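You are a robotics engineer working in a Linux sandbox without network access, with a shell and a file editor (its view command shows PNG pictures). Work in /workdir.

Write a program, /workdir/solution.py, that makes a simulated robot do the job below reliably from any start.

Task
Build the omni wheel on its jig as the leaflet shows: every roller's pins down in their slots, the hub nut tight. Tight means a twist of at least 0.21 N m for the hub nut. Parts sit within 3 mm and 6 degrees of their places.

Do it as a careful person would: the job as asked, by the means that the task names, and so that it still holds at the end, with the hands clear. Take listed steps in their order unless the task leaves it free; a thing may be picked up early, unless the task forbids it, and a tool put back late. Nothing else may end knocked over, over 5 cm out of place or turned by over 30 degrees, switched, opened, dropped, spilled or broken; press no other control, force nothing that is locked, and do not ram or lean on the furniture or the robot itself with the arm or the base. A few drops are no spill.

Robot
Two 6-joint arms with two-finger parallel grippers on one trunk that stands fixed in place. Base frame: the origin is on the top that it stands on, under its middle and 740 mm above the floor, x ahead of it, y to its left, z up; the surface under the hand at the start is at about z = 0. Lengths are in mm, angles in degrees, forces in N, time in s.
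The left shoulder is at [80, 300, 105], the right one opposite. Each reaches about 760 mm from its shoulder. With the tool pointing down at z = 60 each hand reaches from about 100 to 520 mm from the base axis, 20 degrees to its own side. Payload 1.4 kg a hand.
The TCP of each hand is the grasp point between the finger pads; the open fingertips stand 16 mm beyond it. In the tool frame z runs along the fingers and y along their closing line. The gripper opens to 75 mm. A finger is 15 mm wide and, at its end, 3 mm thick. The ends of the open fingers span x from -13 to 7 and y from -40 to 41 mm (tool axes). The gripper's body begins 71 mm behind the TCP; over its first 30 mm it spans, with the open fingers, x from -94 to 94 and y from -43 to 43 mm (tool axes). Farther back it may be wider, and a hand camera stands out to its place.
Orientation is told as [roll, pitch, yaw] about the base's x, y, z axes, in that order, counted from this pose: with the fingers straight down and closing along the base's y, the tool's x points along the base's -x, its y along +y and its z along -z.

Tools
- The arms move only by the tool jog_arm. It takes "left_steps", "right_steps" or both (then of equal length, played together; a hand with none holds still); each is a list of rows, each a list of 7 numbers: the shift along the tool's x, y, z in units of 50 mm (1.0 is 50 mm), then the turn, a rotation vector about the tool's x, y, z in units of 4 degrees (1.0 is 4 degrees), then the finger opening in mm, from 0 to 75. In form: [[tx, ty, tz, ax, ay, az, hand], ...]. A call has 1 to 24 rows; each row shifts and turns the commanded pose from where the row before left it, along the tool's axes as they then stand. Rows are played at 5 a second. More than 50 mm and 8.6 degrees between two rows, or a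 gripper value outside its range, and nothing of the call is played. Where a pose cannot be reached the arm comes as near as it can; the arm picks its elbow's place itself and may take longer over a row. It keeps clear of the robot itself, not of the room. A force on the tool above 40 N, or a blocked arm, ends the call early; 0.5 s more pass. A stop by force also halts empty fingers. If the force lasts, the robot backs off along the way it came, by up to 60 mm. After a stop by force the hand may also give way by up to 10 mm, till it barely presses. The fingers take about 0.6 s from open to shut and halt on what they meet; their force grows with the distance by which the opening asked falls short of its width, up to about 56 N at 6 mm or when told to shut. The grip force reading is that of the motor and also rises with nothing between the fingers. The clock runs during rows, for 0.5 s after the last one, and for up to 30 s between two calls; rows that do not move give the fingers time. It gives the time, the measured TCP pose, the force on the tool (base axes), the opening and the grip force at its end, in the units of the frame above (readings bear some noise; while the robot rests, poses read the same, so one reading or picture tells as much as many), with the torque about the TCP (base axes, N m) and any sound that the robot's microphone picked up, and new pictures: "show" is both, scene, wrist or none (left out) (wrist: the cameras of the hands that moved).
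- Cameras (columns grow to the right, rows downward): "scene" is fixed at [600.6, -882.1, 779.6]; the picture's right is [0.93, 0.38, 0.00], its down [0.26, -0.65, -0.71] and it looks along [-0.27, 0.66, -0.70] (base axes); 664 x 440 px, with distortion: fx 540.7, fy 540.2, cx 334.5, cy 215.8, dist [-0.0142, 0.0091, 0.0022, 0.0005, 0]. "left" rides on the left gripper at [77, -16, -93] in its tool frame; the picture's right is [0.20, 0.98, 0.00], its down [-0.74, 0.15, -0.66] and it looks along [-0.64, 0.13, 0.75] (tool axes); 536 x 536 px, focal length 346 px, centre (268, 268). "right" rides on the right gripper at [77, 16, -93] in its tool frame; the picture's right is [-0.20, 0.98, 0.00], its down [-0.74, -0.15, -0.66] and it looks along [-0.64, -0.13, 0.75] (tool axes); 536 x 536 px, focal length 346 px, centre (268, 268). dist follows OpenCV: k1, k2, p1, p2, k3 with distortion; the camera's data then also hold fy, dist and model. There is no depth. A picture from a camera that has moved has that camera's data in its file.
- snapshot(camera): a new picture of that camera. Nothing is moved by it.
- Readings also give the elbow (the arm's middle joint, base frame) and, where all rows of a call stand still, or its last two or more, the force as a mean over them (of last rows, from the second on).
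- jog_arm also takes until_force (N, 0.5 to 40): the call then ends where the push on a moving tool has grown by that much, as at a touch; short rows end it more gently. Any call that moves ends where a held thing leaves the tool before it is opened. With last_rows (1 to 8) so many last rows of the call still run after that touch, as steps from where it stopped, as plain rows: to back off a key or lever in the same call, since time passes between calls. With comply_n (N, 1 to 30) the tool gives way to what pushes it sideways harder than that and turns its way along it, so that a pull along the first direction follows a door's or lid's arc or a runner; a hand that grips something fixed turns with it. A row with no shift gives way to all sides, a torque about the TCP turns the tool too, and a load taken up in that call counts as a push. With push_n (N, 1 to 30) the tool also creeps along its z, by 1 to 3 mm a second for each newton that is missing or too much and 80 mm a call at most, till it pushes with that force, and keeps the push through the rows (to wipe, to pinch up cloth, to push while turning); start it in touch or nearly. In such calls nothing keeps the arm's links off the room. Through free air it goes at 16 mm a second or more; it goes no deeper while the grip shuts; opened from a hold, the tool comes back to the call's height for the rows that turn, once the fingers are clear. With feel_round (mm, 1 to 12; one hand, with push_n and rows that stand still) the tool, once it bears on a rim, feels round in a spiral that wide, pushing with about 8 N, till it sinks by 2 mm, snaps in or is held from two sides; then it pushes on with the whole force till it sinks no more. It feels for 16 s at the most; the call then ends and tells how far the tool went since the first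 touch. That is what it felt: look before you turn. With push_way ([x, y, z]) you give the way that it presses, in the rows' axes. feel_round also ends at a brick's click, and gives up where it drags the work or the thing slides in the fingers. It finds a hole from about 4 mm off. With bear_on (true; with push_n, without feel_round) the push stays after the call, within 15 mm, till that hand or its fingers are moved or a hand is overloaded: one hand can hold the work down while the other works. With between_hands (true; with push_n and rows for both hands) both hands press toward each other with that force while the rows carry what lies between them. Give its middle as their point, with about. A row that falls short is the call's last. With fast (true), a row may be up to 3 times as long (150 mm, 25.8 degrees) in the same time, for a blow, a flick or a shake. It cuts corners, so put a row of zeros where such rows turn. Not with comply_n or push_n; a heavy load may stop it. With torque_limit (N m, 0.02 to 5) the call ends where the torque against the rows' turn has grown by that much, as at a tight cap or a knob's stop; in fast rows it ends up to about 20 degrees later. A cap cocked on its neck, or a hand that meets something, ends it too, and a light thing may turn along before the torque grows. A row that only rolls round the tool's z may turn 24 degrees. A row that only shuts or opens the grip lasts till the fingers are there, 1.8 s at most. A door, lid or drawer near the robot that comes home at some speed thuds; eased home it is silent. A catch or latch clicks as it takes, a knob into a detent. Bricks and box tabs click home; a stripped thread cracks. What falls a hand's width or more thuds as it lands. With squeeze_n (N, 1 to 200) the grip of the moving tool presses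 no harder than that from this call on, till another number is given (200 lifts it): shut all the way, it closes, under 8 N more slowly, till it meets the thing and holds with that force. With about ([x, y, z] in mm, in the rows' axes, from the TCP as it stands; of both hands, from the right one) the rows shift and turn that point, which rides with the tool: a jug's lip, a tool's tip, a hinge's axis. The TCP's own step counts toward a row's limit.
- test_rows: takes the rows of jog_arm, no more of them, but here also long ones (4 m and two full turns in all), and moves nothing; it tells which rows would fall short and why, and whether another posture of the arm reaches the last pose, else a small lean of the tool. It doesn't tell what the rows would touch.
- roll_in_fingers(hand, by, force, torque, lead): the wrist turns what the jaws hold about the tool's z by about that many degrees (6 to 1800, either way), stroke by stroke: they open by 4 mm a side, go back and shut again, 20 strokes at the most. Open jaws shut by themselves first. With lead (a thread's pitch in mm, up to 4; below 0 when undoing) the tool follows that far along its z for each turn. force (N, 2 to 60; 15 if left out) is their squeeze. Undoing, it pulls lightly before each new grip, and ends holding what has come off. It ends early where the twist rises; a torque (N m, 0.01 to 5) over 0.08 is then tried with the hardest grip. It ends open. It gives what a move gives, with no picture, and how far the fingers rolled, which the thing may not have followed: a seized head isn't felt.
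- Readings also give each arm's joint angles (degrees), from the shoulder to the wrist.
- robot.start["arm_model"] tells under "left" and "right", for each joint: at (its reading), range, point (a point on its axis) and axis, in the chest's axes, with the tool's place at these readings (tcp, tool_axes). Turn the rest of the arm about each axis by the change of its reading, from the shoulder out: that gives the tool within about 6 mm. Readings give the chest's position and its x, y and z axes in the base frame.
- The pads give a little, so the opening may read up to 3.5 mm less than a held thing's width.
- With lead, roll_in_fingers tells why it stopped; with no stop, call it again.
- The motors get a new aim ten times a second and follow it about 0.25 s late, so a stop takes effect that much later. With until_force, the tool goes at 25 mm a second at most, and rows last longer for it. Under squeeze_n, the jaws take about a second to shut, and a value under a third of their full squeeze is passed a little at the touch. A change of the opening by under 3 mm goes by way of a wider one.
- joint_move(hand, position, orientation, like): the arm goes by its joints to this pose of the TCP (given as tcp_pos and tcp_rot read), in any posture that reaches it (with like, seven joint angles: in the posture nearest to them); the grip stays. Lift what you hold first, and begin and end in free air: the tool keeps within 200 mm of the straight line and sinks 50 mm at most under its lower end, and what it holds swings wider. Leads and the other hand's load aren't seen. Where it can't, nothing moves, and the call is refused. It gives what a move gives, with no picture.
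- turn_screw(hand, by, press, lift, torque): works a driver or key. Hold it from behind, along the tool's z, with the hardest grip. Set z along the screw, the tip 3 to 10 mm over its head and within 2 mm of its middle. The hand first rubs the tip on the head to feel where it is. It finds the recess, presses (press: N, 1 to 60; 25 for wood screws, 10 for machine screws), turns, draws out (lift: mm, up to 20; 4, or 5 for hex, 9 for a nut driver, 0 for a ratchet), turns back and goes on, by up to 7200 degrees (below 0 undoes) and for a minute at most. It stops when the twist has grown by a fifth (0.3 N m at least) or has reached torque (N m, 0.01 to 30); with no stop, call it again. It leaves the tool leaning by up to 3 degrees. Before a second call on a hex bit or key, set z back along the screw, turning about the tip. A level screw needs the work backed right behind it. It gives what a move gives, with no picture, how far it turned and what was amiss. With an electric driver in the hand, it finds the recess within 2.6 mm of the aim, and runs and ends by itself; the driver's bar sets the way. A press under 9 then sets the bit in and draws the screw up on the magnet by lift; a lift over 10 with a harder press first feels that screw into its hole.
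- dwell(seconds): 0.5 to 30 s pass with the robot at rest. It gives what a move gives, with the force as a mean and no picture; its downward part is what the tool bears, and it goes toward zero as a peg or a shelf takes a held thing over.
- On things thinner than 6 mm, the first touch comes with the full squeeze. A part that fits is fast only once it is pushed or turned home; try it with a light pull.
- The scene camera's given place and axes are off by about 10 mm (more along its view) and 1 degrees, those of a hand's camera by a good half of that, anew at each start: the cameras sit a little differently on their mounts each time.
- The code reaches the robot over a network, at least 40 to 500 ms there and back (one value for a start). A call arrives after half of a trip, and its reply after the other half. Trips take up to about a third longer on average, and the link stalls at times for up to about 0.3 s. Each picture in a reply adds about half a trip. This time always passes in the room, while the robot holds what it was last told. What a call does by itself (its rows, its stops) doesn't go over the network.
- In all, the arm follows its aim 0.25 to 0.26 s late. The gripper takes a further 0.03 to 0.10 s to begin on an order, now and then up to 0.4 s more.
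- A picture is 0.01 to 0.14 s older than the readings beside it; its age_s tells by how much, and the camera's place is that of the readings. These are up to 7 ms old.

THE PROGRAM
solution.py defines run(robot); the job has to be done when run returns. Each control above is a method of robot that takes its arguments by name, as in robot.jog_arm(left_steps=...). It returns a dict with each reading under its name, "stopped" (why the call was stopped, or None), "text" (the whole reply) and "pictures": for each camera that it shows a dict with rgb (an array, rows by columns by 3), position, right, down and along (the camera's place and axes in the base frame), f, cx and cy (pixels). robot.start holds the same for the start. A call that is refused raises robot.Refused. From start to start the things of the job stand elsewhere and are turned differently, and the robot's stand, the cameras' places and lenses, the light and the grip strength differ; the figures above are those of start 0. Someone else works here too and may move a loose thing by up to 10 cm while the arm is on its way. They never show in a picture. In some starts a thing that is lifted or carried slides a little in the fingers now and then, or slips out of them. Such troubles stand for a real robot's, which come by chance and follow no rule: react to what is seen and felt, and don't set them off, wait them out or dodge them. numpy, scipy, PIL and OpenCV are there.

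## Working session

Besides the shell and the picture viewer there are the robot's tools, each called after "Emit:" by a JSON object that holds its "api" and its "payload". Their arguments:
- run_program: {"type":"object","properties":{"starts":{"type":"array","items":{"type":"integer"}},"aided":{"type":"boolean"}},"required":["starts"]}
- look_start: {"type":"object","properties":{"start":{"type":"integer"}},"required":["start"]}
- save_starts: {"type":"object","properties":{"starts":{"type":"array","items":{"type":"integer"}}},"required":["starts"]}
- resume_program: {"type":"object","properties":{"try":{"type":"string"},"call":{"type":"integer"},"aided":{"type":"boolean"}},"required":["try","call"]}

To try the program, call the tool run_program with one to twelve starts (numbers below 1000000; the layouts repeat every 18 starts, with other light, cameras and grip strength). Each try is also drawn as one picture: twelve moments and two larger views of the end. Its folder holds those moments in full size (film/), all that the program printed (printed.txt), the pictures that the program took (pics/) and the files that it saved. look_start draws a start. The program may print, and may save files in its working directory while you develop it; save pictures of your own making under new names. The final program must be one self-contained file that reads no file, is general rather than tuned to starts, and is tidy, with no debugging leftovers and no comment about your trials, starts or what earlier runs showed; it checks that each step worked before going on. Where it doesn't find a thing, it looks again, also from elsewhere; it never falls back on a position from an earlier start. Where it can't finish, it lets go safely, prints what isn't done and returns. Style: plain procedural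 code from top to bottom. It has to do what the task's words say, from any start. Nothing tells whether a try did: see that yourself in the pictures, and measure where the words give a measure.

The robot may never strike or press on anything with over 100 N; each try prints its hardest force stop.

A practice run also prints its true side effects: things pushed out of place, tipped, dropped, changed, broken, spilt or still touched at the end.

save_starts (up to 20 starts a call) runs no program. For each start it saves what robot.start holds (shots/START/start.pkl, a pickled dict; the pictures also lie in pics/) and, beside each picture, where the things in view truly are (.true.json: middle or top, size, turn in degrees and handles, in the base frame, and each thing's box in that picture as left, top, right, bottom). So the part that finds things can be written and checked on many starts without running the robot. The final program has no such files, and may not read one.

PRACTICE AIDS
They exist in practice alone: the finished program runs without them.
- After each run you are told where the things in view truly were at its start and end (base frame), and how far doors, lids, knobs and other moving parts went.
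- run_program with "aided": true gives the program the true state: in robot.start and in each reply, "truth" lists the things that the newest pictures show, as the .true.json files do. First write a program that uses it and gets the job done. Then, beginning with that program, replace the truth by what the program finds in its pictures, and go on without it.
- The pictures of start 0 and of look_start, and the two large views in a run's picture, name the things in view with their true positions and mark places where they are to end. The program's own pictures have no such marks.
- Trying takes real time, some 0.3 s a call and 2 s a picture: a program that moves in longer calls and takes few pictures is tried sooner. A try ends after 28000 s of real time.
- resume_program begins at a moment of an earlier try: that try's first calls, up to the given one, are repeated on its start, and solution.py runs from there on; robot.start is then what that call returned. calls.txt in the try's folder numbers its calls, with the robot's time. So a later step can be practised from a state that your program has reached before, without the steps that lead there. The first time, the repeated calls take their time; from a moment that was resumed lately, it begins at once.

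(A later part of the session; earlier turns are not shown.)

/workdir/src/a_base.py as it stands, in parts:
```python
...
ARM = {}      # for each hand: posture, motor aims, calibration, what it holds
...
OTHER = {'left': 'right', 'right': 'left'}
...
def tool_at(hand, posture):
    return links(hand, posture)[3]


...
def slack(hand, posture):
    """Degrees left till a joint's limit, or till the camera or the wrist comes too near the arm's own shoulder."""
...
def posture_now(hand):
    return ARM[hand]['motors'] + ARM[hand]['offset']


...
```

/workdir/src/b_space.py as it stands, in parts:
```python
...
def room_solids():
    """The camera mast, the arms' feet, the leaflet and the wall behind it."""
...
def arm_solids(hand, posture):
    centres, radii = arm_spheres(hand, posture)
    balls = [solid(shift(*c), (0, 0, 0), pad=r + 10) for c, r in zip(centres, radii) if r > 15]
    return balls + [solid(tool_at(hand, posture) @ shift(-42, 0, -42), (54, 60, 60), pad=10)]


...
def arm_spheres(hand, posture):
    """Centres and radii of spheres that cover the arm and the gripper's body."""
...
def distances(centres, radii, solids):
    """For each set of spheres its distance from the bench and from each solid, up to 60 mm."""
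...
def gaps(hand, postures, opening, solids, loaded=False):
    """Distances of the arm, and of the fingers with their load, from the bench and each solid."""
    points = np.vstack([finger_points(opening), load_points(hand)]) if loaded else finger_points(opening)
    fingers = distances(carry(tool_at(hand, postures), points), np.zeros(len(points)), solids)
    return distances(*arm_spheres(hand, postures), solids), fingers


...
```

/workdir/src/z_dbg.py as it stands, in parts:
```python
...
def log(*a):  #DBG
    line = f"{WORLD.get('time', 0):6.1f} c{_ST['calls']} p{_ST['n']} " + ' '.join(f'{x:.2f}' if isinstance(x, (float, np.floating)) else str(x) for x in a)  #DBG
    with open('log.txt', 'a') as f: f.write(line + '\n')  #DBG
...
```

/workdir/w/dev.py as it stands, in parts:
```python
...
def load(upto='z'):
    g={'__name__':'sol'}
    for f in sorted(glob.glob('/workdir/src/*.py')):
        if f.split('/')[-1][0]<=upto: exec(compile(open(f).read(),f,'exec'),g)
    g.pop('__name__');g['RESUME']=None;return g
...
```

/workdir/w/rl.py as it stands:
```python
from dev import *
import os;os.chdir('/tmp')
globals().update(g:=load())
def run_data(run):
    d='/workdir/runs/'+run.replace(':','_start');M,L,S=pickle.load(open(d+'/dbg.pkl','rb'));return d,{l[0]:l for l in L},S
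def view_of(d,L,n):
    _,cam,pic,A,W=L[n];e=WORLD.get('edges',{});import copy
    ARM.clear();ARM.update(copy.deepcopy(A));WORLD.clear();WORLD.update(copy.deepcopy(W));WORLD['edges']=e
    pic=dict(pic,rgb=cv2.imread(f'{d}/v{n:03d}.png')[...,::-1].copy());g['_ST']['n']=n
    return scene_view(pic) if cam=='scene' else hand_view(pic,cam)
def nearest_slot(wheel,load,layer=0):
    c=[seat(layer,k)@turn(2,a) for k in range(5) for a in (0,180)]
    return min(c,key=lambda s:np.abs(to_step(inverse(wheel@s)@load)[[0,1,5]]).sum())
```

Emit:
{"api": "run_program", "payload": {"starts": [23,33,25,29,21,31,36,22,26,28,35,30]}}

```text
start 23: the program ran to its end; ended at 1482 s after 648 calls; force stops 0; side effects: none; picture: runs/016_start23/film.png
truly, at the start (base frame, mm): middle spoke plate middle [729.0, 2.0, 16.0], turned 104.0 degrees; cover plate middle [202.0, -130.0, 10.0], turned 166.0 degrees; roller middle [606.0, 126.0, 16.0], turned 174.0 degrees; roller middle [560.0, 131.0, 16.0], turned 174.0 degrees; roller middle [514.0, 136.0, 16.0], turned 174.0 degrees; roller middle [469.0, 141.0, 16.0], turned 174.0 degrees; roller middle [423.0, 147.0, 16.0], turned 174.0 degrees; roller middle [297.0, 15.0, 16.0], turned -173.0 degrees; roller middle [252.0, 9.0, 16.0], turned -173.0 degrees; roller middle [206.0, 3.0, 16.0], turned -173.0 degrees; roller middle [160.0, -2.0, 16.0], turned -173.0 degrees; roller middle [115.0, -8.0, 16.0], turned -173.0 degrees; hub nut middle [65.0, 81.0, 8.0], turned 48.0 degrees; leaflet middle [355.0, -348.0, 133.0], turned -173.0 degrees; wheel hub middle [401.0, -40.0, 72.0], turned 180.0 degrees; roller holder middle [514.0, 136.0, 9.0], turned 174.0 degrees
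truly, at the end (base frame, mm): middle spoke plate middle [400.0, -40.0, 70.0], turned 179.0 degrees; cover plate middle [399.0, -40.0, 88.0], turned 179.0 degrees; roller middle [415.0, -87.0, 75.0], turned -73.0 degrees; roller middle [361.0, -68.0, 75.0], turned -145.0 degrees; roller middle [362.0, -10.0, 75.0], turned 143.0 degrees; roller middle [387.0, 7.0, 51.0], turned -74.0 degrees; roller middle [416.0, 6.0, 75.0], turned -109.0 degrees; roller middle [351.0, -39.0, 51.0], turned 178.0 degrees; roller middle [384.0, -86.0, 51.0], turned 70.0 degrees; roller middle [449.0, -41.0, 75.0], turned -1.0 degrees; hub nut middle [400.0, -40.0, 105.0], turned -70.0 degrees; leaflet middle [355.0, -348.0, 133.0], turned -173.0 degrees; roller holder middle [207.0, 3.0, 9.0], turned -173.0 degrees; wheel hub middle [402.0, -40.0, 72.0], turned 178.0 degrees; roller holder middle [514.0, 136.0, 9.0], turned 174.0 degrees
The wheel is built; the nut took a twist of 0.64 N m.

start 33: the program ran to its end; ended at 1156 s after 693 calls; force stops 0; side effects: none; picture: runs/016_start33/film.png
truly, at the start (base frame, mm): middle spoke plate middle [232.0, 141.0, 16.0], turned 35.0 degrees; cover plate middle [481.0, 142.0, 10.0], turned 95.0 degrees; roller middle [199.0, -67.0, 16.0], turned -22.0 degrees; roller middle [241.0, -84.0, 16.0], turned -22.0 degrees; roller middle [284.0, -101.0, 16.0], turned -22.0 degrees; roller middle [327.0, -119.0, 16.0], turned -22.0 degrees; roller middle [369.0, -136.0, 16.0], turned -22.0 degrees; roller middle [467.0, -136.0, 16.0], turned 11.0 degrees; roller middle [512.0, -127.0, 16.0], turned 11.0 degrees; roller middle [557.0, -119.0, 16.0], turned 11.0 degrees; roller middle [603.0, -110.0, 16.0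], turned 11.0 degrees; roller middle [648.0, -101.0, 16.0], turned 11.0 degrees; hub nut middle [742.0, 240.0, 8.0], turned -52.0 degrees; leaflet middle [400.0, 355.0, 133.0], turned -3.0 degrees; wheel hub middle [399.0, 40.0, 72.0], turned 0.0 degrees; roller holder middle [284.0, -101.0, 9.0], turned -22.0 degrees
truly, at the end (base frame, mm): middle spoke plate middle [400.0, 40.0, 70.0], turned 70.0 degrees; cover plate middle [400.0, 41.0, 88.0], turned 70.0 degrees; roller middle [387.0, 87.0, 75.0], turned 106.0 degrees; roller middle [362.0, 70.0, 51.0], turned -38.0 degrees; roller middle [417.0, 86.0, 51.0], turned 70.0 degrees; roller middle [449.0, 38.0, 51.0], turned -2.0 degrees; roller middle [351.0, 41.0, 75.0], turned -2.0 degrees; roller middle [359.0, 13.0, 51.0], turned 33.0 degrees; roller middle [413.0, -7.0, 51.0], turned -74.0 degrees; roller middle [383.0, -6.0, 75.0], turned -110.0 degrees; roller middle [438.0, 9.0, 75.0], turned -38.0 degrees; roller middle [440.0, 67.0, 75.0], turned 34.0 degrees; hub nut middle [400.0, 40.0, 105.0], turned -120.0 degrees; roller holder middle [286.0, -102.0, 9.0], turned -22.0 degrees; wheel hub middle [398.0, 40.0, 72.0], turned -2.0 degrees; leaflet middle [400.0, 355.0, 133.0], turned -3.0 degrees
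The wheel is built; the nut took a twist of 0.63 N m.

start 25: the program ran to its end; ended at 903 s after 504 calls; force stops 0; side effects: none; picture: runs/016_start25/film.png
truly, at the start (base frame, mm): middle spoke plate middle [549.0, 195.0, 16.0], turned -116.0 degrees; cover plate middle [280.0, -105.0, 10.0], turned -159.0 degrees; roller middle [421.0, 345.0, 16.0], turned -138.0 degrees; roller middle [387.0, 314.0, 16.0], turned -138.0 degrees; roller middle [353.0, 283.0, 16.0], turned -138.0 degrees; roller middle [319.0, 252.0, 16.0], turned -138.0 degrees; roller middle [285.0, 221.0, 16.0], turned -138.0 degrees; roller middle [242.0, 52.0, 16.0], turned -146.0 degrees; roller middle [204.0, 26.0, 16.0], turned -146.0 degrees; roller middle [166.0, 0.0, 16.0], turned -146.0 degrees; roller middle [128.0, -26.0, 16.0], turned -146.0 degrees; roller middle [90.0, -52.0, 16.0], turned -146.0 degrees; hub nut middle [6.0, -103.0, 8.0], turned 21.0 degrees; roller holder middle [353.0, 283.0, 9.0], turned -138.0 degrees; wheel hub middle [383.0, 114.0, 72.0], turned -135.0 degrees; leaflet middle [526.0, -152.0, 133.0], turned -134.0 degrees
truly, at the end (base frame, mm): middle spoke plate middle [382.0, 113.0, 70.0], turned -140.0 degrees; cover plate middle [381.0, 112.0, 88.0], turned -140.0 degrees; roller middle [363.0, 158.0, 75.0], turned -68.0 degrees; roller middle [345.0, 81.0, 51.0], turned -139.0 degrees; roller middle [340.0, 138.0, 51.0], turned 149.0 degrees; roller middle [333.0, 109.0, 75.0], turned -175.0 degrees; roller middle [401.0, 68.0, 51.0], turned -67.0 degrees; roller middle [370.0, 65.0, 75.0], turned -103.0 degrees; roller middle [419.0, 145.0, 75.0], turned -140.0 degrees; roller middle [423.0, 87.0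, 75.0], turned -32.0 degrees; roller middle [430.0, 117.0, 51.0], turned 5.0 degrees; hub nut middle [6.0, -103.0, 8.0], turned 21.0 degrees; roller holder middle [352.0, 283.0, 9.0], turned -138.0 degrees; leaflet middle [526.0, -152.0, 133.0], turned -134.0 degrees; roller holder middle [166.0, 1.0, 9.0], turned -146.0 degrees; wheel hub middle [383.0, 114.0, 72.0], turned -139.0 degrees
Not finished: the nut does not go onto the shaft. Still to mount: 0 rollers and no plate; the nut is not tight.

start 29: the program ran to its end; ended at 1066 s after 568 calls; force stops 0; side effects: none; picture: runs/016_start29/film.png
truly, at the start (base frame, mm): middle spoke plate middle [317.0, 79.0, 16.0], turned -59.0 degrees; cover plate middle [549.0, -252.0, 10.0], turned -8.0 degrees; roller middle [88.0, 39.0, 16.0], turned -44.0 degrees; roller middle [121.0, 7.0, 16.0], turned -44.0 degrees; roller middle [154.0, -25.0, 16.0], turned -44.0 degrees; roller middle [187.0, -57.0, 16.0], turned -44.0 degrees; roller middle [220.0, -89.0, 16.0], turned -44.0 degrees; roller middle [364.0, -275.0, 16.0], turned -44.0 degrees; roller middle [397.0, -306.0, 16.0], turned -44.0 degrees; roller middle [430.0, -338.0, 16.0], turned -44.0 degrees; roller middle [464.0, -370.0, 16.0], turned -44.0 degrees; roller middle [497.0, -401.0, 16.0], turned -44.0 degrees; hub nut middle [500.0, -62.0, 8.0], turned -52.0 degrees; roller holder middle [430.0, -338.0, 9.0], turned -44.0 degrees; wheel hub middle [381.0, -112.0, 72.0], turned -45.0 degrees; roller holder middle [154.0, -25.0, 9.0], turned -44.0 degrees
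truly, at the end (base frame, mm): middle spoke plate middle [381.0, -113.0, 70.0], turned 98.0 degrees; cover plate middle [383.0, -112.0, 88.0], turned 26.0 degrees; roller middle [337.0, -134.0, 75.0], turned 26.0 degrees; roller middle [348.0, -78.0, 75.0], turned -46.0 degrees; roller middle [405.0, -70.0, 75.0], turned -118.0 degrees; roller middle [375.0, -65.0, 51.0], turned -82.0 degrees; roller middle [358.0, -156.0, 51.0], turned -119.0 degrees; roller middle [333.0, -104.0, 51.0], turned -10.0 degrees; roller middle [426.0, -92.0, 51.0], turned -154.0 degrees; roller middle [429.0, -122.0, 75.0], turned -10.0 degrees; roller middle [415.0, -149.0, 51.0], turned -46.0 degrees; roller middle [388.0, -162.0, 75.0], turned -83.0 degrees; hub nut middle [382.0, -113.0, 105.0], turned -96.0 degrees; roller holder middle [152.0, -23.0, 9.0], turned -44.0 degrees; roller holder middle [431.0, -339.0, 9.0], turned -44.0 degrees; wheel hub middle [381.0, -112.0, 72.0], turned -46.0 degrees
The wheel is built; the nut took a twist of 0.68 N m.

start 21: the program ran to its end; ended at 1173 s after 583 calls; force stops 0; side effects: none; picture: runs/016_start21/film.png
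truly, at the start (base frame, mm): middle spoke plate middle [674.0, 277.0, 16.0], turned -129.0 degrees; cover plate middle [299.0, -38.0, 10.0], turned 24.0 degrees; roller middle [421.0, 325.0, 16.0], turned -145.0 degrees; roller middle [384.0, 298.0, 16.0], turned -145.0 degrees; roller middle [346.0, 272.0, 16.0], turned -145.0 degrees; roller middle [309.0, 245.0, 16.0], turned -145.0 degrees; roller middle [271.0, 219.0, 16.0], turned -145.0 degrees; roller middle [227.0, 163.0, 16.0], turned -133.0 degrees; roller middle [196.0, 129.0, 16.0], turned -133.0 degrees; roller middle [165.0, 96.0, 16.0], turned -133.0 degrees; roller middle [133.0, 62.0, 16.0], turned -133.0 degrees; hub nut middle [77.0, -89.0, 8.0], turned -26.0 degrees; roller holder middle [346.0, 272.0, 9.0], turned -145.0 degrees; wheel hub middle [383.0, 114.0, 72.0], turned -135.0 degrees; roller holder middle [165.0, 96.0, 9.0], turned -133.0 degrees; leaflet middle [636.0, -58.0, 133.0], turned -140.0 degrees
truly, at the end (base frame, mm): middle spoke plate middle [382.0, 113.0, 70.0], turned 79.0 degrees; cover plate middle [380.0, 114.0, 88.0], turned 151.0 degrees; roller middle [418.0, 147.0, 75.0], turned -137.0 degrees; roller middle [361.0, 157.0, 75.0], turned -65.0 degrees; roller middle [333.0, 107.0, 75.0], turned -172.0 degrees; roller middle [339.0, 137.0, 51.0], turned 150.0 degrees; roller middle [372.0, 66.0, 75.0], turned -101.0 degrees; roller middle [430.0, 119.0, 51.0], turned -173.0 degrees; roller middle [402.0, 69.0, 51.0], turned -65.0 degrees; roller middle [346.0, 80.0, 51.0], turned -137.0 degrees; roller middle [424.0, 90.0, 75.0], turned 151.0 degrees; hub nut middle [382.0, 113.0, 105.0], turned 128.0 degrees; roller holder middle [347.0, 273.0, 9.0],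 turned -145.0 degrees; roller holder middle [164.0, 96.0, 9.0], turned -133.0 degrees; wheel hub middle [383.0, 114.0, 72.0], turned -137.0 degrees
The wheel is built; the nut took a twist of 0.67 N m.

start 31: the program ran to its end; ended at 1118 s after 580 calls; force stops 0; side effects: none; picture: runs/016_start31/film.png
truly, at the start (base frame, mm): middle spoke plate middle [370.0, 41.0, 16.0], turned -19.0 degrees; cover plate middle [616.0, -197.0, 10.0], turned -47.0 degrees; roller middle [166.0, 28.0, 16.0], turned -50.0 degrees; roller middle [195.0, -7.0, 16.0], turned -50.0 degrees; roller middle [225.0, -42.0, 16.0], turned -50.0 degrees; roller middle [254.0, -77.0, 16.0], turned -50.0 degrees; roller middle [284.0, -113.0, 16.0], turned -50.0 degrees; roller middle [507.0, -280.0, 16.0], turned -46.0 degrees; roller middle [538.0, -313.0, 16.0], turned -46.0 degrees; roller middle [570.0, -346.0, 16.0], turned -46.0 degrees; roller middle [602.0, -380.0, 16.0], turned -46.0 degrees; roller middle [634.0, -413.0, 16.0], turned -46.0 degrees; hub nut middle [461.0, -373.0, 8.0], turned 43.0 degrees; wheel hub middle [416.0, -147.0, 72.0], turned -45.0 degrees; roller holder middle [570.0, -346.0, 9.0], turned -46.0 degrees; roller holder middle [225.0, -42.0, 9.0], turned -50.0 degrees
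truly, at the end (base frame, mm): middle spoke plate middle [417.0, -148.0, 70.0], turned -48.0 degrees; cover plate middle [418.0, -149.0, 88.0], turned -48.0 degrees; roller middle [462.0, -129.0, 51.0], turned -157.0 degrees; roller middle [370.0, -138.0, 51.0], turned -13.0 degrees; roller middle [393.0, -191.0, 51.0], turned -121.0 degrees; roller middle [373.0, -168.0, 75.0], turned 24.0 degrees; roller middle [412.0, -100.0, 51.0], turned -85.0 degrees; roller middle [465.0, -158.0, 75.0], turned 168.0 degrees; roller middle [385.0, -112.0, 75.0], turned -48.0 degrees; roller middle [441.0, -106.0, 75.0], turned -120.0 degrees; roller middle [422.0, -197.0, 75.0], turned -84.0 degrees; hub nut middle [417.0, -149.0, 105.0], turned -91.0 degrees; roller holder middle [225.0, -42.0, 9.0], turned -50.0 degrees; leaflet middle [602.0, 100.0, 133.0], turned -42.0 degrees; wheel hub middle [416.0, -147.0, 72.0], turned -49.0 degrees
The wheel is built; the nut took a twist of 0.65 N m.

start 36: the program ran to its end; ended at 480 s after 275 calls; force stops 0; side effects: none; picture: runs/016_start36/film.png
truly, at the start (base frame, mm): middle spoke plate middle [311.0, -1.0, 16.0], turned 127.0 degrees; cover plate middle [575.0, -194.0, 10.0], turned -48.0 degrees; roller middle [183.0, -127.0, 16.0], turned -47.0 degrees; roller middle [215.0, -161.0, 16.0], turned -47.0 degrees; roller middle [246.0, -195.0, 16.0], turned -47.0 degrees; roller middle [277.0, -229.0, 16.0], turned -47.0 degrees; roller middle [308.0, -262.0, 16.0], turned -47.0 degrees; roller middle [463.0, -328.0, 16.0], turned -32.0 degrees; roller middle [502.0, -352.0, 16.0], turned -32.0 degrees; roller middle [541.0, -376.0, 16.0], turned -32.0 degrees; roller middle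 [580.0, -400.0, 16.0], turned -32.0 degrees; roller middle [619.0, -425.0, 16.0], turned -32.0 degrees; hub nut middle [614.0, -293.0, 8.0], turned 165.0 degrees; wheel hub middle [416.0, -147.0, 72.0], turned -45.0 degrees; roller holder middle [541.0, -376.0, 9.0], turned -32.0 degrees; roller holder middle [246.0, -195.0, 9.0], turned -47.0 degrees
truly, at the end (base frame, mm): middle spoke plate middle [309.0, -4.0, 16.0], turned 127.0 degrees; cover plate middle [575.0, -194.0, 10.0], turned -48.0 degrees; roller middle [412.0, -100.0, 51.0], turned -83.0 degrees; roller middle [450.0, -185.0, 51.0], turned -47.0 degrees; roller middle [247.0, -196.0, 16.0], turned -47.0 degrees; roller middle [278.0, -229.0, 16.0], turned -47.0 degrees; roller middle [393.0, -191.0, 51.0], turned -120.0 degrees; roller middle [369.0, -139.0, 51.0], turned -12.0 degrees; roller middle [462.0, -129.0, 51.0], turned -155.0 degrees; roller middle [541.0, -376.0, 16.0], turned -32.0 degrees; roller middle [580.0, -400.0, 16.0], turned -32.0 degrees; roller middle [619.0, -425.0, 16.0], turned -32.0 degrees; hub nut middle [614.0, -293.0, 8.0], turned 165.0 degrees; roller holder middle [247.0, -196.0, 9.0], turned -47.0 degrees; leaflet middle [582.0, 113.0, 133.0], turned -42.0 degrees; wheel hub middle [416.0, -147.0, 72.0], turned -48.0 degrees
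Not finished: the middle plate does not go down. Still to mount: 5 rollers and both plates; the nut is not tight.

start 22: the program ran to its end; ended at 1066 s after 521 calls; force stops 0; side effects: none; picture: runs/016_start22/film.png
truly, at the start (base frame, mm): middle spoke plate middle [533.0, 236.0, 16.0], turned -132.0 degrees; cover plate middle [385.0, -28.0, 10.0], turned 135.0 degrees; roller middle [465.0, 409.0, 16.0], turned -121.0 degrees; roller middle [441.0, 369.0, 16.0], turned -121.0 degrees; roller middle [418.0, 330.0, 16.0], turned -121.0 degrees; roller middle [394.0, 290.0, 16.0], turned -121.0 degrees; roller middle [371.0, 251.0, 16.0], turned -121.0 degrees; roller middle [288.0, 53.0, 16.0], turned -130.0 degrees; roller middle [258.0, 18.0, 16.0], turned -130.0 degrees; roller middle [228.0, -17.0, 16.0], turned -130.0 degrees; roller middle [199.0, -52.0, 16.0], turned -130.0 degrees; roller middle [169.0, -88.0, 16.0], turned -130.0 degrees; hub nut middle [162.0, -191.0, 8.0], turned -25.0 degrees; roller holder middle [418.0, 330.0, 9.0], turned -121.0 degrees; wheel hub middle [383.0, 114.0, 72.0], turned -135.0 degrees; leaflet middle [541.0, -153.0, 133.0], turned -131.0 degrees
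truly, at the end (base frame, mm): middle spoke plate middle [382.0, 113.0, 70.0], turned -137.0 degrees; cover plate middle [383.0, 113.0, 88.0], turned 7.0 degrees; roller middle [339.0, 137.0, 51.0], turned 151.0 degrees; roller middle [391.0, 161.0, 51.0], turned -101.0 degrees; roller middle [402.0, 69.0, 51.0], turned -65.0 degrees; roller middle [430.0, 119.0, 51.0], turned -173.0 degrees; roller middle [346.0, 80.0, 51.0], turned -137.0 degrees; roller middle [425.0, 89.0, 75.0], turned 151.0 degrees; roller middle [333.0, 107.0, 75.0], turned -173.0 degrees; roller middle [361.0, 157.0, 75.0], turned -65.0 degrees; roller middle [417.0, 146.0, 75.0], turned -137.0 degrees; roller middle [372.0, 65.0, 75.0], turned -101.0 degrees; hub nut middle [382.0, 113.0, 105.0], turned -155.0 degrees; roller holder middle [420.0, 332.0, 9.0], turned -121.0 degrees
The wheel is built; the nut took a twist of 0.65 N m.

start 26: the program ran to its end; ended at 1024 s after 537 calls; force stops 0; side effects: none; picture: runs/016_start26/film.png
truly, at the start (base frame, mm): middle spoke plate middle [288.0, -33.0, 16.0], turned 55.0 degrees; cover plate middle [527.0, -196.0, 10.0], turned 144.0 degrees; roller middle [117.0, -51.0, 16.0], turned -75.0 degrees; roller middle [129.0, -96.0, 16.0], turned -75.0 degrees; roller middle [141.0, -140.0, 16.0], turned -75.0 degrees; roller middle [153.0, -185.0, 16.0], turned -75.0 degrees; roller middle [166.0, -229.0, 16.0], turned -75.0 degrees; roller middle [447.0, -304.0, 16.0], turned -40.0 degrees; roller middle [483.0, -333.0, 16.0], turned -40.0 degrees; roller middle [518.0, -362.0, 16.0], turned -40.0 degrees; roller middle [554.0, -392.0, 16.0], turned -40.0 degrees; roller middle [589.0, -421.0,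 16.0], turned -40.0 degrees; hub nut middle [344.0, -316.0, 8.0], turned 124.0 degrees; wheel hub middle [381.0, -183.0, 72.0], turned -45.0 degrees; roller holder middle [518.0, -362.0, 9.0], turned -40.0 degrees; roller holder middle [141.0, -140.0, 9.0], turned -75.0 degrees
truly, at the end (base frame, mm): middle spoke plate middle [381.0, -184.0, 70.0], turned -122.0 degrees; cover plate middle [527.0, -196.0, 10.0], turned 144.0 degrees; roller middle [385.0, -233.0, 75.0], turned -85.0 degrees; roller middle [427.0, -165.0, 51.0], turned -157.0 degrees; roller middle [334.0, -173.0, 51.0], turned -13.0 degrees; roller middle [407.0, -142.0, 75.0], turned -122.0 degrees; roller middle [166.0, -228.0, 16.0], turned -75.0 degrees; roller middle [414.0, -221.0, 51.0], turned -49.0 degrees; roller middle [378.0, -135.0, 51.0], turned -85.0 degrees; roller middle [356.0, -226.0, 51.0], turned -121.0 degrees; roller middle [429.0, -195.0, 75.0], turned 167.0 degrees; roller middle [583.0, -417.0, 16.0], turned 140.0 degrees; hub nut middle [344.0, -316.0, 8.0], turned 124.0 degrees; roller holder middle [141.0, -139.0, 9.0], turned -75.0 degrees; wheel hub middle [381.0, -183.0, 72.0], turned -49.0 degrees; leaflet middle [625.0, -1.0, 133.0], turned -43.0 degrees
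Not finished: the rollers do not go down into their slots. Still to mount: 2 rollers and the cover plate; the nut is not tight.

start 28: the program ran to its end; ended at 1335 s after 704 calls; force stops 0; side effects: none; picture: runs/016_start28/film.png
truly, at the start (base frame, mm): middle spoke plate middle [553.0, 268.0, 16.0], turned -124.0 degrees; cover plate middle [312.0, -81.0, 10.0], turned -72.0 degrees; roller middle [431.0, 323.0, 16.0], turned -161.0 degrees; roller middle [387.0, 308.0, 16.0], turned -161.0 degrees; roller middle [344.0, 293.0, 16.0], turned -161.0 degrees; roller middle [300.0, 277.0, 16.0], turned -161.0 degrees; roller middle [257.0, 262.0, 16.0], turned -161.0 degrees; roller middle [249.0, 66.0, 16.0], turned -148.0 degrees; roller middle [210.0, 42.0, 16.0], turned -148.0 degrees; roller middle [170.0, 18.0, 16.0], turned -148.0 degrees; roller middle [131.0, -6.0, 16.0], turned -148.0 degrees; roller middle [92.0, -30.0, 16.0], turned -148.0 degrees; hub nut middle [185.0, -212.0, 8.0], turned 151.0 degrees; roller holder middle [344.0, 293.0, 9.0], turned -161.0 degrees; wheel hub middle [383.0, 114.0, 72.0], turned -135.0 degrees; leaflet middle [569.0, -120.0, 133.0], turned -139.0 degrees
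truly, at the end (base frame, mm): middle spoke plate middle [382.0, 113.0, 70.0], turned -136.0 degrees; cover plate middle [381.0, 114.0, 88.0], turned 152.0 degrees; roller middle [404.0, 69.0, 51.0], turned -64.0 degrees; roller middle [390.0, 161.0, 51.0], turned -100.0 degrees; roller middle [431.0, 120.0, 51.0], turned -172.0 degrees; roller middle [339.0, 136.0, 51.0], turned 152.0 degrees; roller middle [347.0, 79.0, 51.0], turned -136.0 degrees; roller middle [417.0, 147.0, 75.0], turned -136.0 degrees; roller middle [425.0, 90.0, 75.0], turned 152.0 degrees; roller middle [334.0, 106.0, 75.0], turned -172.0 degrees; roller middle [374.0, 65.0, 75.0], turned -100.0 degrees; roller middle [361.0, 157.0, 75.0], turned -64.0 degrees; hub nut middle [383.0, 113.0, 105.0], turned 146.0 degrees; roller holder middle [345.0, 293.0, 9.0], turned -161.0 degrees; leaflet middle [569.0, -120.0, 133.0], turned -139.0 degrees; roller holder middle [170.0, 17.0, 9.0], turned -148.0 degrees
Not finished: the nut does not get tight. Still to mount: 0 rollers and no plate; the nut is not tight.

start 35: the program ran to its end; ended at 1010 s after 512 calls; force stops 0; side effects: none; picture: runs/016_start35/film.png
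truly, at the start (base frame, mm): middle spoke plate middle [528.0, 313.0, 16.0], turned 59.0 degrees; cover plate middle [259.0, -18.0, 10.0], turned 148.0 degrees; roller middle [493.0, 457.0, 16.0], turned -165.0 degrees; roller middle [448.0, 445.0, 16.0], turned -165.0 degrees; roller middle [404.0, 433.0, 16.0], turned -165.0 degrees; roller middle [359.0, 421.0, 16.0], turned -165.0 degrees; roller middle [315.0, 409.0, 16.0], turned -165.0 degrees; roller middle [230.0, 205.0, 16.0], turned -153.0 degrees; roller middle [189.0, 184.0, 16.0], turned -153.0 degrees; roller middle [148.0, 163.0, 16.0], turned -153.0 degrees; roller middle [107.0, 142.0, 16.0], turned -153.0 degrees; roller middle [66.0, 121.0, 16.0], turned -153.0 degrees; hub nut middle [179.0, -171.0, 8.0], turned -97.0 degrees; wheel hub middle [383.0, 185.0, 72.0], turned -135.0 degrees; roller holder middle [404.0, 433.0, 9.0], turned -165.0 degrees; roller holder middle [148.0, 163.0, 9.0], turned -153.0 degrees
truly, at the end (base frame, mm): middle spoke plate middle [382.0, 184.0, 70.0], turned 7.0 degrees; cover plate middle [382.0, 186.0, 88.0], turned 79.0 degrees; roller middle [339.0, 208.0, 51.0], turned 151.0 degrees; roller middle [361.0, 228.0, 75.0], turned 115.0 degrees; roller middle [402.0, 140.0, 51.0], turned 116.0 degrees; roller middle [346.0, 150.0, 51.0], turned 44.0 degrees; roller middle [418.0, 217.0, 75.0], turned 43.0 degrees; roller middle [430.0, 190.0, 51.0], turned 7.0 degrees; roller middle [391.0, 232.0, 51.0], turned -100.0 degrees; roller middle [425.0, 160.0, 75.0], turned 152.0 degrees; roller middle [333.0, 178.0, 75.0], turned -173.0 degrees; roller middle [373.0, 136.0, 75.0], turned -101.0 degrees; hub nut middle [382.0, 184.0, 105.0], turned -90.0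 degrees; roller holder middle [404.0, 433.0, 9.0], turned -165.0 degrees; roller holder middle [149.0, 163.0, 9.0], turned -153.0 degrees; leaflet middle [557.0, -73.0, 133.0], turned -138.0 degrees
The wheel is built; the nut took a twist of 0.65 N m.

start 30: the program ran to its end; ended at 1456 s after 673 calls; force stops 0; side effects: none; picture: runs/016_start30/film.png
truly, at the start (base frame, mm): middle spoke plate middle [302.0, 20.0, 16.0], turned -59.0 degrees; cover plate middle [642.0, -339.0, 10.0], turned 173.0 degrees; roller middle [170.0, -79.0, 16.0], turned -82.0 degrees; roller middle [176.0, -124.0, 16.0], turned -82.0 degrees; roller middle [183.0, -170.0, 16.0], turned -82.0 degrees; roller middle [189.0, -215.0, 16.0], turned -82.0 degrees; roller middle [195.0, -261.0, 16.0], turned -82.0 degrees; roller middle [362.0, -276.0, 16.0], turned -54.0 degrees; roller middle [389.0, -314.0, 16.0], turned -54.0 degrees; roller middle [416.0, -351.0, 16.0], turned -54.0 degrees; roller middle [443.0, -388.0, 16.0], turned -54.0 degrees; roller middle [470.0, -426.0, 16.0], turned -54.0 degrees; hub nut middle [519.0, -172.0, 8.0], turned -35.0 degrees; roller holder middle [416.0, -351.0, 9.0], turned -54.0 degrees; wheel hub middle [416.0, -147.0, 72.0], turned -45.0 degrees; roller holder middle [183.0, -170.0, 9.0], turned -82.0 degrees
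truly, at the end (base frame, mm): middle spoke plate middle [417.0, -149.0, 70.0], turned -119.0 degrees; cover plate middle [416.0, -150.0, 88.0], turned -119.0 degrees; roller middle [384.0, -113.0, 75.0], turned -47.0 degrees; roller middle [423.0, -197.0, 75.0], turned -83.0 degrees; roller middle [373.0, -169.0, 75.0], turned -155.0 degrees; roller middle [465.0, -157.0, 75.0], turned 169.0 degrees; roller middle [440.0, -106.0, 75.0], turned 61.0 degrees; roller middle [394.0, -191.0, 51.0], turned -118.0 degrees; roller middle [451.0, -184.0, 51.0], turned -46.0 degrees; hub nut middle [417.0, -148.0, 105.0], turned -134.0 degrees; roller holder middle [185.0, -171.0, 9.0], turned -82.0 degrees; roller holder middle [418.0, -353.0, 9.0], turned -54.0 degrees; wheel hub middle [416.0, -147.0, 72.0], turned -46.0 degrees
The wheel is built; the nut took a twist of 0.63 N m.
```

```bash
cd /workdir/w; python3 st1.py 016 | cut -c1-900; grep -h SOUND ../runs/016*/log.txt | cut -d' ' -f4- | sort | uniq -c | head
```

```text
21 looks [6, 4, 7, 6, 5, 16, 5, 7, 6, 5, 4, 6, 9] p57:blocked p59:blocked p69:RELAY p72held[ 3.1 -2.8 -1.4] p77:not where p163:STRAY p166:not where p169held[-1.2 -3.7 -1.6] p178:not where p204:left the
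22 looks [5, 8, 16, 5, 5, 11, 9, 4, 5, 5, 9, 9, 8] p85:not where p116moved9 p155:out of reach p155:out of reach p155:out of reach p155:out of reach p156held[ 1.6 -9.  -0.7]
23 looks [6, 5, 5, 8, 5, 15, 8, 5, 11, 5, 6, 13, 5] p9:not where p29moved12 p38:not where p55:not where p70:pulled p73:not where p77:pulled p79:RELAY p87:not where p146:not where p187:not where
25 looks [8, 9, 6, 9, 10, 13, 5, 4, 6, 8, 17, 7] p46:not where p60:not where p79:left the p79:PUT ASIDE p82:STRAY p142:not where p164:STRAY p167:not where p196:not where p196:out of reach p196:out of reach p196:out of reach p196:out of reach p196:out of reach p196:out of reach p196:out of reach p196:out of reach p196:out of reach p196:out of reach p196:out of reach p196:out of reach p196:out of reach p196:out of reach p196:out of reach p196:out of reach p196:out of reach p196:out of reach p196:out of reach p196:out of reach p196:out of reach p196:out of reach p196:out of reach p196:out of reach p196:out of reach p196:out of reach p196:out of reach p196:out of reach p196:out of reach p196:out of reach p196:out of reach p196:TROUBLE p196:out of reach p196:out of reach p196:out of reach
26 looks [9, 6, 6, 5, 6, 58, 13, 7, 7, 8] p23:not where p60slid[ 2.6  0.2 -3. ] p125:PUT ASIDE p134:not where p163:not where p191:out of reach p191:out of reach p191:out of reach p191:out of reach p191:out of reach p191:out of reach p191:out of reach p191:out of reach p191:out of reach p191:out of reach p191:out of reach p191:out of reach p191:out of reach p191:out of reach p191:out of reach p191:out of reach p191:out of reach p191:out of reach p191:out of reach p191:out of reach p191:out of reach p191:out of reach p191:out of reach p191:out of reach p191:out of reach p191:out of reach p191:out of reach p191:out of reach p191:out of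 reach p191:out of reach p191:out of reach p191:out of reach p191:out of reach p191:out of reach p191:out of reach p191:out of reach p191:out of reach p191:out of reach p191:out of reach p191:out of reach p191:out of reach p191:out of reach p191:out of reach p
28 looks [8, 9, 6, 5, 4, 7, 8, 5, 13, 8, 5, 8, 9] p64:RELAY p133:not where p146:not where p160:RELAY p160:NOPLAN p162:not where p165:left the p165:PUT ASIDE p168:STRAY p171:not held p175moved12 p176:out of reach p176:out of reach p176:out of reach p176:out of reach p177held[-0.7 -6.4 -1.8] p218:TROUBLE
29 looks [8, 7, 16, 5, 7, 12, 11, 8, 5, 6, 1, 6, 7, 9] p73:STRAY p76moved13 p143:not where p148:PUT ASIDE
30 looks [7, 5, 4, 7, 5, 9, 4, 1, 8, 6, 7, 4, 8, 4] p11:not where p51:not where p63:not where p66:left the p66:PUT ASIDE p104:PUT ASIDE p110:not where p133:RELAY p133:NOPLAN p135:not where p159:RELAY p178:not where p229:left the
31 looks [4, 9, 9, 6, 7, 9, 15, 6, 6, 8, 7, 8, 7] p63slid[ 1.9  0.3 -2.1] p145:RELAY p146:not where p147:RELAY
33 looks [5, 10, 6, 9, 5, 9, 4, 6, 6, 14, 18, 9, 16] p10:not where p38moved10 p75:PUT ASIDE p82:STRAY p117:not where p168:STRAY p190:pulled
35 looks [8, 5, 6, 6, 9, 12, 6, 6, 6, 6, 8, 8, 9] p136:not where p150moved16
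36 looks [6, 6, 8, 5, 10, 0] p64:STRAY p67moved12 p69:PUT ASIDE p76:STRAY p79moved12 p81:PUT ASIDE p88:STRAY p91moved12 p93:PUT ASIDE p100:STRAY p103moved11 p105:PUT ASIDE p112:STRAY p113:TROUBLE
```

```bash
cd /workdir/runs; grep -n "" 016_start25/log.txt | awk '$3=="p196" || $4=="p196" || $4=="p195" || $4=="p194"' | cut -c1-260 | head -30; echo; grep -n "out of reach" 016_start22/log.txt | head -5| cut -c1-300
```

```text
375: 815.3 c459 p194 park left [ 60.0 -18.0 110.0  78.0   0.0 -80.0] True
376: 819.3 c460 p194 travel right [125.0 -20.0 117.0  75.0   2.0 -94.0] 3
377: 825.0 c462 p195 PLAN nut 4.67 [  -6.1 -102.6    0.5] 0
378: 825.0 c462 p195 park right [  0.0 -18.0 110.0  78.0   0.0 -80.0] True
379: 831.1 c463 p195 travel left [-98.0  31.0  77.0  71.0 -10.0 -86.0] 1
380: 838.3 c466 p196 take: not where it was
381: 838.3 c466 p196 CHECKPOINT nut cpu 61
382: 838.3 c466 p196 PLAN nut 3.29 [  10.8 -114.9    6.8] 0
383: 838.3 c466 p196 park right [ 30.0 -28.0  90.0  68.0   0.0 -80.0] True
384: 841.9 c467 p196 travel left [-96.0  32.0  75.0  65.0  -6.0 -36.0] 2
385: 844.7 c468 p196 STOP None ['left hand out of reach, approached as far as the arm can'] 45.80 [-0.2  0.5  0.4]
386: 844.7 c468 p196 CHECKPOINT nut cpu 62
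387: 844.7 c468 p196 PLAN nut 3.29 [  10.8 -114.9    6.8] 0
388: 844.7 c468 p196 travel left [-96.0  32.0  75.0  65.0  -6.0 -36.0] 1
389: 846.1 c469 p196 STOP None ['left hand out of reach, approached as far as the arm can'] 45.80 [-1.7  1.3  0.0]
390: 846.1 c469 p196 CHECKPOINT nut cpu 62
391: 846.1 c469 p196 PLAN nut 3.29 [  10.8 -114.9    6.8] 0
392: 846.1 c469 p196 travel left [-96.0  32.0  75.0  65.0  -6.0 -36.0] 1
393: 847.4 c470 p196 STOP None ['left hand out of reach, approached as far as the arm can'] 45.80 [-0.1  1.4  0.1]
394: 847.4 c470 p196 CHECKPOINT nut cpu 62
395: 847.4 c470 p196 PLAN nut 3.29 [  10.8 -114.9    6.8] 0
396: 847.4 c470 p196 travel left [-96.0  32.0  75.0  65.0  -6.0 -36.0] 1
397: 848.6 c471 p196 STOP None ['left hand out of reach, approached as far as the arm can'] 45.80 [ 0.2  1.3 -2.2]
398: 848.6 c471 p196 CHECKPOINT nut cpu 62
399: 848.6 c471 p196 PLAN nut 3.29 [  10.8 -114.9    6.8] 0
400: 848.6 c471 p196 travel left [-96.0  32.0  75.0  65.0  -6.0 -36.0] 1
401: 849.8 c472 p196 STOP None ['left hand out of reach, approached as far as the arm can'] 45.80 [-1.2  1.1 -0.2]
402: 849.8 c472 p196 CHECKPOINT nut cpu 63
403: 849.8 c472 p196 PLAN nut 3.29 [  10.8 -114.9    6.8] 0
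404: 849.8 c472 p196 travel left [-96.0  32.0  75.0  65.0  -6.0 -36.0] 1

294: 720.4 c379 p155 STOP None ['left hand out of reach, approached as far as the arm can'] 45.70 [ 0.0 -1.6  0.1]
295: 721.4 c380 p155 STOP None ['left hand out of reach, approached as far as the arm can'] 45.70 [0.8 0.1 0.0]
296: 722.4 c381 p155 STOP None ['left hand out of reach, approached as far as the arm can'] 45.70 [0.7 0.7 0.0]
297: 723.3 c382 p155 STOP None ['left hand out of reach, approached as far as the arm can'] 45.70 [-0.1  0.7  0.0]
```

```bash
cd /workdir/runs; awk '$3=="p191"||$3=="p190"||$3=="p189"' 016_start26/log.txt | head -20 | cut -c1-260; echo; awk '{n=substr($3,2)+0} n>=56 && n<=82' 016_start36/log.txt | cut -c1-240
```

```text
 714.5 c434 p189 travel left [-61.0  48.0  36.0  64.0  -2.0  33.0] 1
 718.4 c436 p190 travel left [-64.0  51.0  32.0  73.0  -3.0  84.0] 1
 721.7 c438 p191 calib left [-0.0  0.7 -0.3  2.3  0.1 -1.4 -2.6 13.7  1.2] [[-1.3 -0.2 -0.3 -0.4  0.2 -0.2]
 721.7 c438 p191 park right [-90.0 -18.0 110.0  78.0   0.0   0.0] True
 723.8 c439 p191 travel left [-74.0  60.0  27.0  84.0   5.0 -91.0] 2
 729.2 c440 p191 STOP None ['left hand out of reach, approached as far as the arm can'] 30.40 [ 0.0  2.0 -0.6]
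 729.2 c440 p191 CHECKPOINT roller13 cpu 93
 729.2 c440 p191 PLAN roller 13.02 [ 147.1 -229.6   15.9] 0
 729.2 c440 p191 park right [-90.0 -18.0 110.0  78.0   0.0   0.0] True
 731.5 c441 p191 travel left [-74.0  60.0  27.0  84.0   5.0 -91.0] 1
 732.3 c442 p191 STOP None ['left hand out of reach, approached as far as the arm can'] 30.40 [-0.4  1.7  0.2]
 732.3 c442 p191 CHECKPOINT roller13 cpu 94
 732.3 c442 p191 PLAN roller 13.02 [ 147.1 -229.6   15.9] 0
 732.3 c442 p191 park right [-90.0 -18.0 110.0  78.0   0.0   0.0] True
 734.6 c443 p191 travel left [-74.0  60.0  27.0  84.0   5.0 -91.0] 1
 735.6 c444 p191 STOP None ['left hand out of reach, approached as far as the arm can'] 30.40 [-0.4  0.8 -0.1]
 735.6 c444 p191 CHECKPOINT roller13 cpu 95
 735.6 c444 p191 PLAN roller 13.02 [ 147.1 -229.6   15.9] 0
 735.6 c444 p191 park right [-90.0 -18.0 110.0  78.0   0.0   0.0] True
 737.8 c445 p191 travel left [-74.0  60.0  27.0  84.0   5.0 -91.0] 1

 209.8 c132 p56    miss [-0.7 -0.2 17.0 -0.0 -0.1 -0.2] held [-1.2 -0.4  7.7] wheel [ 422.6 -142.2   -0.2    0.3   -0.1   23.8] [0.8 0.3 0.0] 20.80
 212.6 c134 p57    miss [-1.0 -0.5 17.4  0.0  0.0 -0.1] held [-1.1 -0.3  7.7] wheel [ 422.4 -142.5   -0.5    0.2    0.1   23.8] [0.0 0.1 0.4] 20.80
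 215.4 c136 p58    miss [-0.3 -0.5 17.3  0.0 -0.1  0.0] held [-1.2 -0.3  7.8] wheel [ 422.3 -142.4   -0.7    0.2    0.0   23.8] [-0.3  0.4 -0.4] 20.80
 218.2 c138 p59    miss [ 0.1 -0.1 17.2  0.0 -0.3  0.0] held [-1.3 -0.3  7.9] wheel [ 422.3 -141.6   -0.4    0.3   -0.0   23.9] [ 0.6 -0.4 -0.7] 20.80
 221.1 c139 p59   sink 7 1
 221.1 c140 p60    miss [ 0.1 -0.1  7.7  0.0  0.8 -1.2] held [-0.7 -0.4  6.9] wheel [ 422.1 -142.4   -0.2    0.2    0.0   24.4] [-1.3  0.3 -0.3] 20.80
 223.9 c141 p60   sink 0 1
 223.9 c142 p61    miss [ 0.6 -0.1  2.2 -0.0  1.3  0.2] held [-0.5 -0.3  6.6] wheel [ 421.8 -142.2   -0.2    0.2    0.2   24.4] [-0.6 -0.6  0.2] 20.80
 226.7 c143 p61   sink 0 1.50
 226.7 c144 p62    miss [ 0.8 -0.1  2.1 -0.0  1.4  0.2] held [-0.6 -0.4  6.8] wheel [ 421.8 -142.5   -0.3   -0.1    0.2   24.4] [-1.0 -0.9  1.2] 20.80
 230.3 c147 p63 SEATED [-0.8  0.0  1.0  0.0  1.4 -0.1] 0.92
 230.3 c147 p63 travel right [ 15.0  14.0  83.0  75.0  -1.0 100.0] 2
 234.8 c149 p64 SEATED [-1.5 -0.7 -2.0  0.0  3.5 -0.7] 0.92
 234.8 c149 p64 SEATED [-0.2 -0.7  3.5 -0.0 -0.2  0.4] 0.80
 234.8 c149 p64 SEATED [ 0.9 -0.3 -3.0  0.0 -3.3  0.2] 0.88
 234.8 c149 p64 SEATED [ 0.7 -1.2 -1.5 -0.0 -3.8  0.5] 0.77
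 234.8 c149 p64 SEATED [-0.8 -1.8 -1.9 -0.0  1.4 -0.4] 1.00
 234.8 c149 p64 STRAYS roller [array([ 15.1,  47.2,  56.6,   0.4,   2.0, -18.0])]
 234.8 c149 p64 travel right [24.0 16.0 71.0 77.0  0.0  0.0] 1
 239.6 c151 p65 SEATED [-1.1 -0.1  0.8  0.0  0.4 -0.3] 0.72
 239.6 c151 p65 SEATED [-1.2 -0.1  0.8 -0.0  1.5 -0.6] 0.82
 239.6 c151 p65 SEATED [-0.8  0.5  0.7  0.0  3.0  0.6] 0.99
 239.6 c151 p65 SEATED [ 1.2  0.7 -0.7  0.0 -3.2 -0.4] 0.97
 239.6 c151 p65 SEATED [ 0.6 -1.1  0.6 -0.0 -2.7  0.8] 0.85
 239.6 c151 p65 STRAYS roller []
 239.6 c151 p65 CHECKPOINT middle cpu 23
 239.6 c151 p65 park right [-60.0 -18.0 110.0  78.0   0.0   0.0] True
 243.7 c152 p65 travel left [-57.0  24.0  76.0  79.0  -0.0 100.0] 1
 247.1 c154 p66 PLAN middle 7.53 [313.1  -7.6   2.8] 0
 247.1 c154 p66 park left [  0.0 -18.0 110.0  78.0   0.0  80.0] True
 251.2 c155 p66 travel right [49.0 24.0 82.0 63.0 -1.0 -3.0] 1
 256.1 c157 p67 take middle [  9.6  -3.9 -46.9  -0.1  -0.2   2.7] at [316.0   4.5   3.8] [0.0 0.0 1.0]
 258.6 c159 p68 take middle [-0.9 -3.8 -8.9  0.2 -0.1  0.5] at [314.7   6.1   3.7] [0.0 0.0 1.0]
 260.6 c160 p68 take settled [ 0.7  0.2  1.0  0.1  1.1 -0.2] [50.0 30.5 82.9 57.2 -1.8 -5.2]
 264.0 c163 p69 held 24.10 [-0.6  0.1 -1.3 -1.1 -0.7  0.1]
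 264.0 c163 p69 PUT ASIDE True
 266.0 c164 p69 travel right [50.0 30.0 79.0 62.0 -2.0 -5.0] 1
 274.3 c172 p73 travel right [ 15.0  14.0  82.0  75.0  -1.0 100.0] 2
 280.4 c174 p74 travel right [23.0 16.0 71.0 77.0  0.0  0.0] 1
 285.5 c176 p75 STRAYS middle []
 285.5 c176 p75 travel right [ 15.0  14.0  82.0  75.0  -1.0 100.0] 1
 290.5 c178 p76 SEATED [-1.5 -0.7 -2.3  0.0  3.3 -0.4] 0.89
 290.5 c178 p76 SEATED [-0.2 -0.7  4.2 -0.0  0.0  0.3] 0.82
 290.5 c178 p76 SEATED [ 1.0 -0.4 -3.3  0.0 -3.7  0.3] 0.90
 290.5 c178 p76 SEATED [ 0.8 -1.4 -2.0  0.0 -3.9  0.2] 0.79
 290.5 c178 p76 SEATED [-1.0 -2.0 -1.8  0.0  4.1 -0.8] 0.89
 290.5 c178 p76 STRAYS roller [array([ 15.3,  47.1,  56.2,  -0.1,   0.7, -17.8]), array([ 14.7, -49.3,  47.8,  -0.5,   4.6,  16.8])]
 290.5 c178 p76 travel right [23.0 16.0 71.0 77.0  0.0  0.0] 1
 295.6 c180 p77 SEATED [-1.0 -0.5  0.2  0.0 -1.0  0.9] 0.69
 295.6 c180 p77 SEATED [-1.0  0.1  0.9  0.0  1.0 -0.7] 0.72
 295.6 c180 p77 SEATED [-0.6  0.3  1.0  0.0  2.4  0.0] 1.00
 295.6 c180 p77 SEATED [ 1.3  0.8 -1.2  0.0 -2.9 -0.3] 0.99
 295.6 c180 p77 SEATED [ 0.7 -0.9  0.3 -0.0 -2.8  0.8] 0.99
 295.6 c180 p77 STRAYS roller []
 295.6 c180 p77 CHECKPOINT middle cpu 28
 295.6 c180 p77 park right [-60.0 -18.0 110.0  78.0   0.0   0.0] True
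 299.7 c181 p77 travel left [-56.0  31.0  66.0  83.0  -0.0  65.0] 1
 303.4 c183 p78 PLAN middle 7.30 [313.2  -6.4   2.7] 0
 303.4 c183 p78 park left [  0.0 -18.0 110.0  78.0   0.0  80.0] True
 307.7 c184 p78 travel right [49.0 25.0 82.0 63.0 -1.0 -3.0] 1
 312.6 c186 p79 take middle [  9.4  -3.3 -47.6   0.3  -0.2   2.6] at [315.8   5.0   4.2] [0.0 0.0 1.0]
 315.1 c188 p80 take middle [ 0.7 -2.9 -7.1  0.0  0.7  0.3] at [314.3   5.5   3.3] [0.0 0.0 1.0]
 318.5 c190 p80 take settled [-0.1 -0.5  1.4 -0.2  1.3  0.2] [50.0 30.5 82.9 57.6 -1.9 -5.6]
 321.9 c193 p81 held 23.90 [ 0.2 -0.5 -1.0 -1.4 -1.0 -0.2]
 321.9 c193 p81 PUT ASIDE True
 323.9 c194 p81 travel right [50.0 30.0 79.0 62.0 -2.0 -6.0] 1
```

```bash
cd /workdir/w; cat > t35.py <<'E'
from t32 import *
import re
for run in ('016:25','016:26','016:22','016:28'):
    d,L,S=run_data(run);M=pickle.load(open(d+'/dbg.pkl','rb'))[0]
    lines=[l for l in open(d+'/log.txt') if 'out of reach' in l]
    n=int(lines[0].split()[2][1:]);view_of(d,L,n)
    print(run,lines[0][:60])
    cnt=0
    for h,before,prev,goal,got,sh,touch in M:
        if np.abs(goal-got).max()>2.0 and not touch or (np.abs(goal-got).max()>1.5 and cnt and cnt<4):
            q=got+ARM[h]['offset'];sol=room_solids()+arm_solids(OTHER[h],posture_now(OTHER[h]))
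            b,f=gaps(h,got[None],45,sol);b2,f2=gaps(h,goal[None],45,sol)
            c,r=arm_spheres(h,got);k=distances(c[:,None],np.zeros(1),sol)[:,1:].min(1)-r
            print(' ',h,'goal',goal,'got',got,'tcp',tool_at(h,got)[:3,3],'got gap',b[0,1:].min().round(),b[0,1:].argmin(),'sphere',k.argmin(),f[0,1:].min().round(),'goal gap',b2[0,1:].min().round(),'slack',slack(h,q).round(1));cnt+=1
            if cnt>3: break
E
python3 t35.py; sed -n '379,383p' ../runs/016_start22/calls.txt | cut -c1-400
```

```text
016:25  844.7 c468 p196 STOP None ['left hand out of reach, approac
  left goal [-30.7  21.6  68.9  75.9  -1.0   6.5] got [-30.7  18.6  69.0  75.5  -0.9   6.3] tcp [385.9 115.2 182.8] got gap 60.0 0 sphere 4 60.0 goal gap 60.0 slack 12.5
  left goal [-96.2  32.0  75.5  65.9  -6.6 -29.9] got [-96.3  31.4  74.9  66.7  -7.2 -34.4] tcp [  12.0 -100.1   74.5] got gap 7.0 2 sphere 33 43.0 goal gap -1.0 slack 21.3
  left goal [-96.2  32.0  75.5  65.9  -6.6 -29.9] got [-96.0  32.3  74.9  66.8  -6.7 -33.8] tcp [ 13.2 -99.2  68.6] got gap 6.0 2 sphere 33 41.0 goal gap -1.0 slack 21.2
  left goal [-96.2  32.0  75.5  65.9  -6.6 -29.9] got [-96.0  32.3  74.8  66.8  -6.7 -33.9] tcp [ 13.1 -99.6  68.9] got gap 7.0 2 sphere 33 41.0 goal gap -1.0 slack 21.2
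016:26  729.2 c440 p191 STOP None ['left hand out of reach, approac
  right goal [ 14.2  14.7  78.3  87.3   0.1 104.6] got [ 14.2  14.9  77.8  84.9   0.4 104.6] tcp [ 395.6 -172.4  168.7] got gap -24.0 29 sphere 21 -27.0 goal gap -25.0 slack 3.1
  right goal [-17.0  60.7  25.2  85.5   0.9 109.1] got [-17.0  61.5  30.9  69.4   0.7 109.1] tcp [ 634.1 -434.1   56.5] got gap 32.0 6 sphere 4 60.0 goal gap 32.0 slack 8.9
  right goal [-18.6  35.1  54.2  70.0  -2.0 101.3] got [-18.5  37.8  52.3  72.4  -1.9 101.4] tcp [ 556.3 -414.9  148.3] got gap 60.0 0 sphere 4 60.0 goal gap 60.0 slack 15.6
  left goal [-74.0  59.7  27.5  82.1   4.8 -89.1] got [-73.8  59.9  25.6  82.6   4.3 -83.4] tcp [ 154.6 -226.4   84.0] got gap -6.0 11 sphere 33 60.0 goal gap -16.0 slack 5.4
016:22  720.4 c379 p155 STOP None ['left hand out of reach, approac
  left goal [-84.1  57.8  34.0  86.0   0.3 106.0] got [-84.1  56.8  36.5  84.9   0.3 106.0] tcp [ 153.5 -201.7   55.2] got gap 12.0 11 sphere 4 37.0 goal gap 13.0 slack 3.1
  left goal [-35.2  20.2  81.2  76.1   5.1  88.4] got [-29.5  26.5  71.9  74.9  -1.0 -17.1] tcp [381.6 106.5 121.1] got gap 60.0 0 sphere 4 60.0 goal gap 60.0 slack 13.1
  left goal [-26.2  20.5  80.8  76.1  -4.9 -91.1] got [-26.5  20.5  80.5  76.8  -5.1 -93.0] tcp [383.6 106.3 121.2] got gap 60.0 0 sphere 4 60.0 goal gap 60.0 slack 11.2
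  left goal [-26.2  20.9  80.3  75.9  -4.9 -87.1] got [-26.3  20.7  80.3  76.5  -5.0 -89.3] tcp [383.5 107.4 120.8] got gap 60.0 0 sphere 4 60.0 goal gap 60.0 slack 11.5
016:28  714.0 c444 p176 STOP None ['left hand out of reach, approac
  left goal [-31.0  12.4  85.1  61.1   1.8   6.4] got [-78.4   3.3  91.2  64.9  -1.0   1.8] tcp [130.0 -19.9 168.8] got gap -11.0 29 sphere 11 60.0 goal gap 60.0 slack 23.1
379 720.4 s jog_arm
380 721.4 s jog_arm
381 722.4 s jog_arm
382 723.3 s jog_arm
383 725.5 s jog_arm
```

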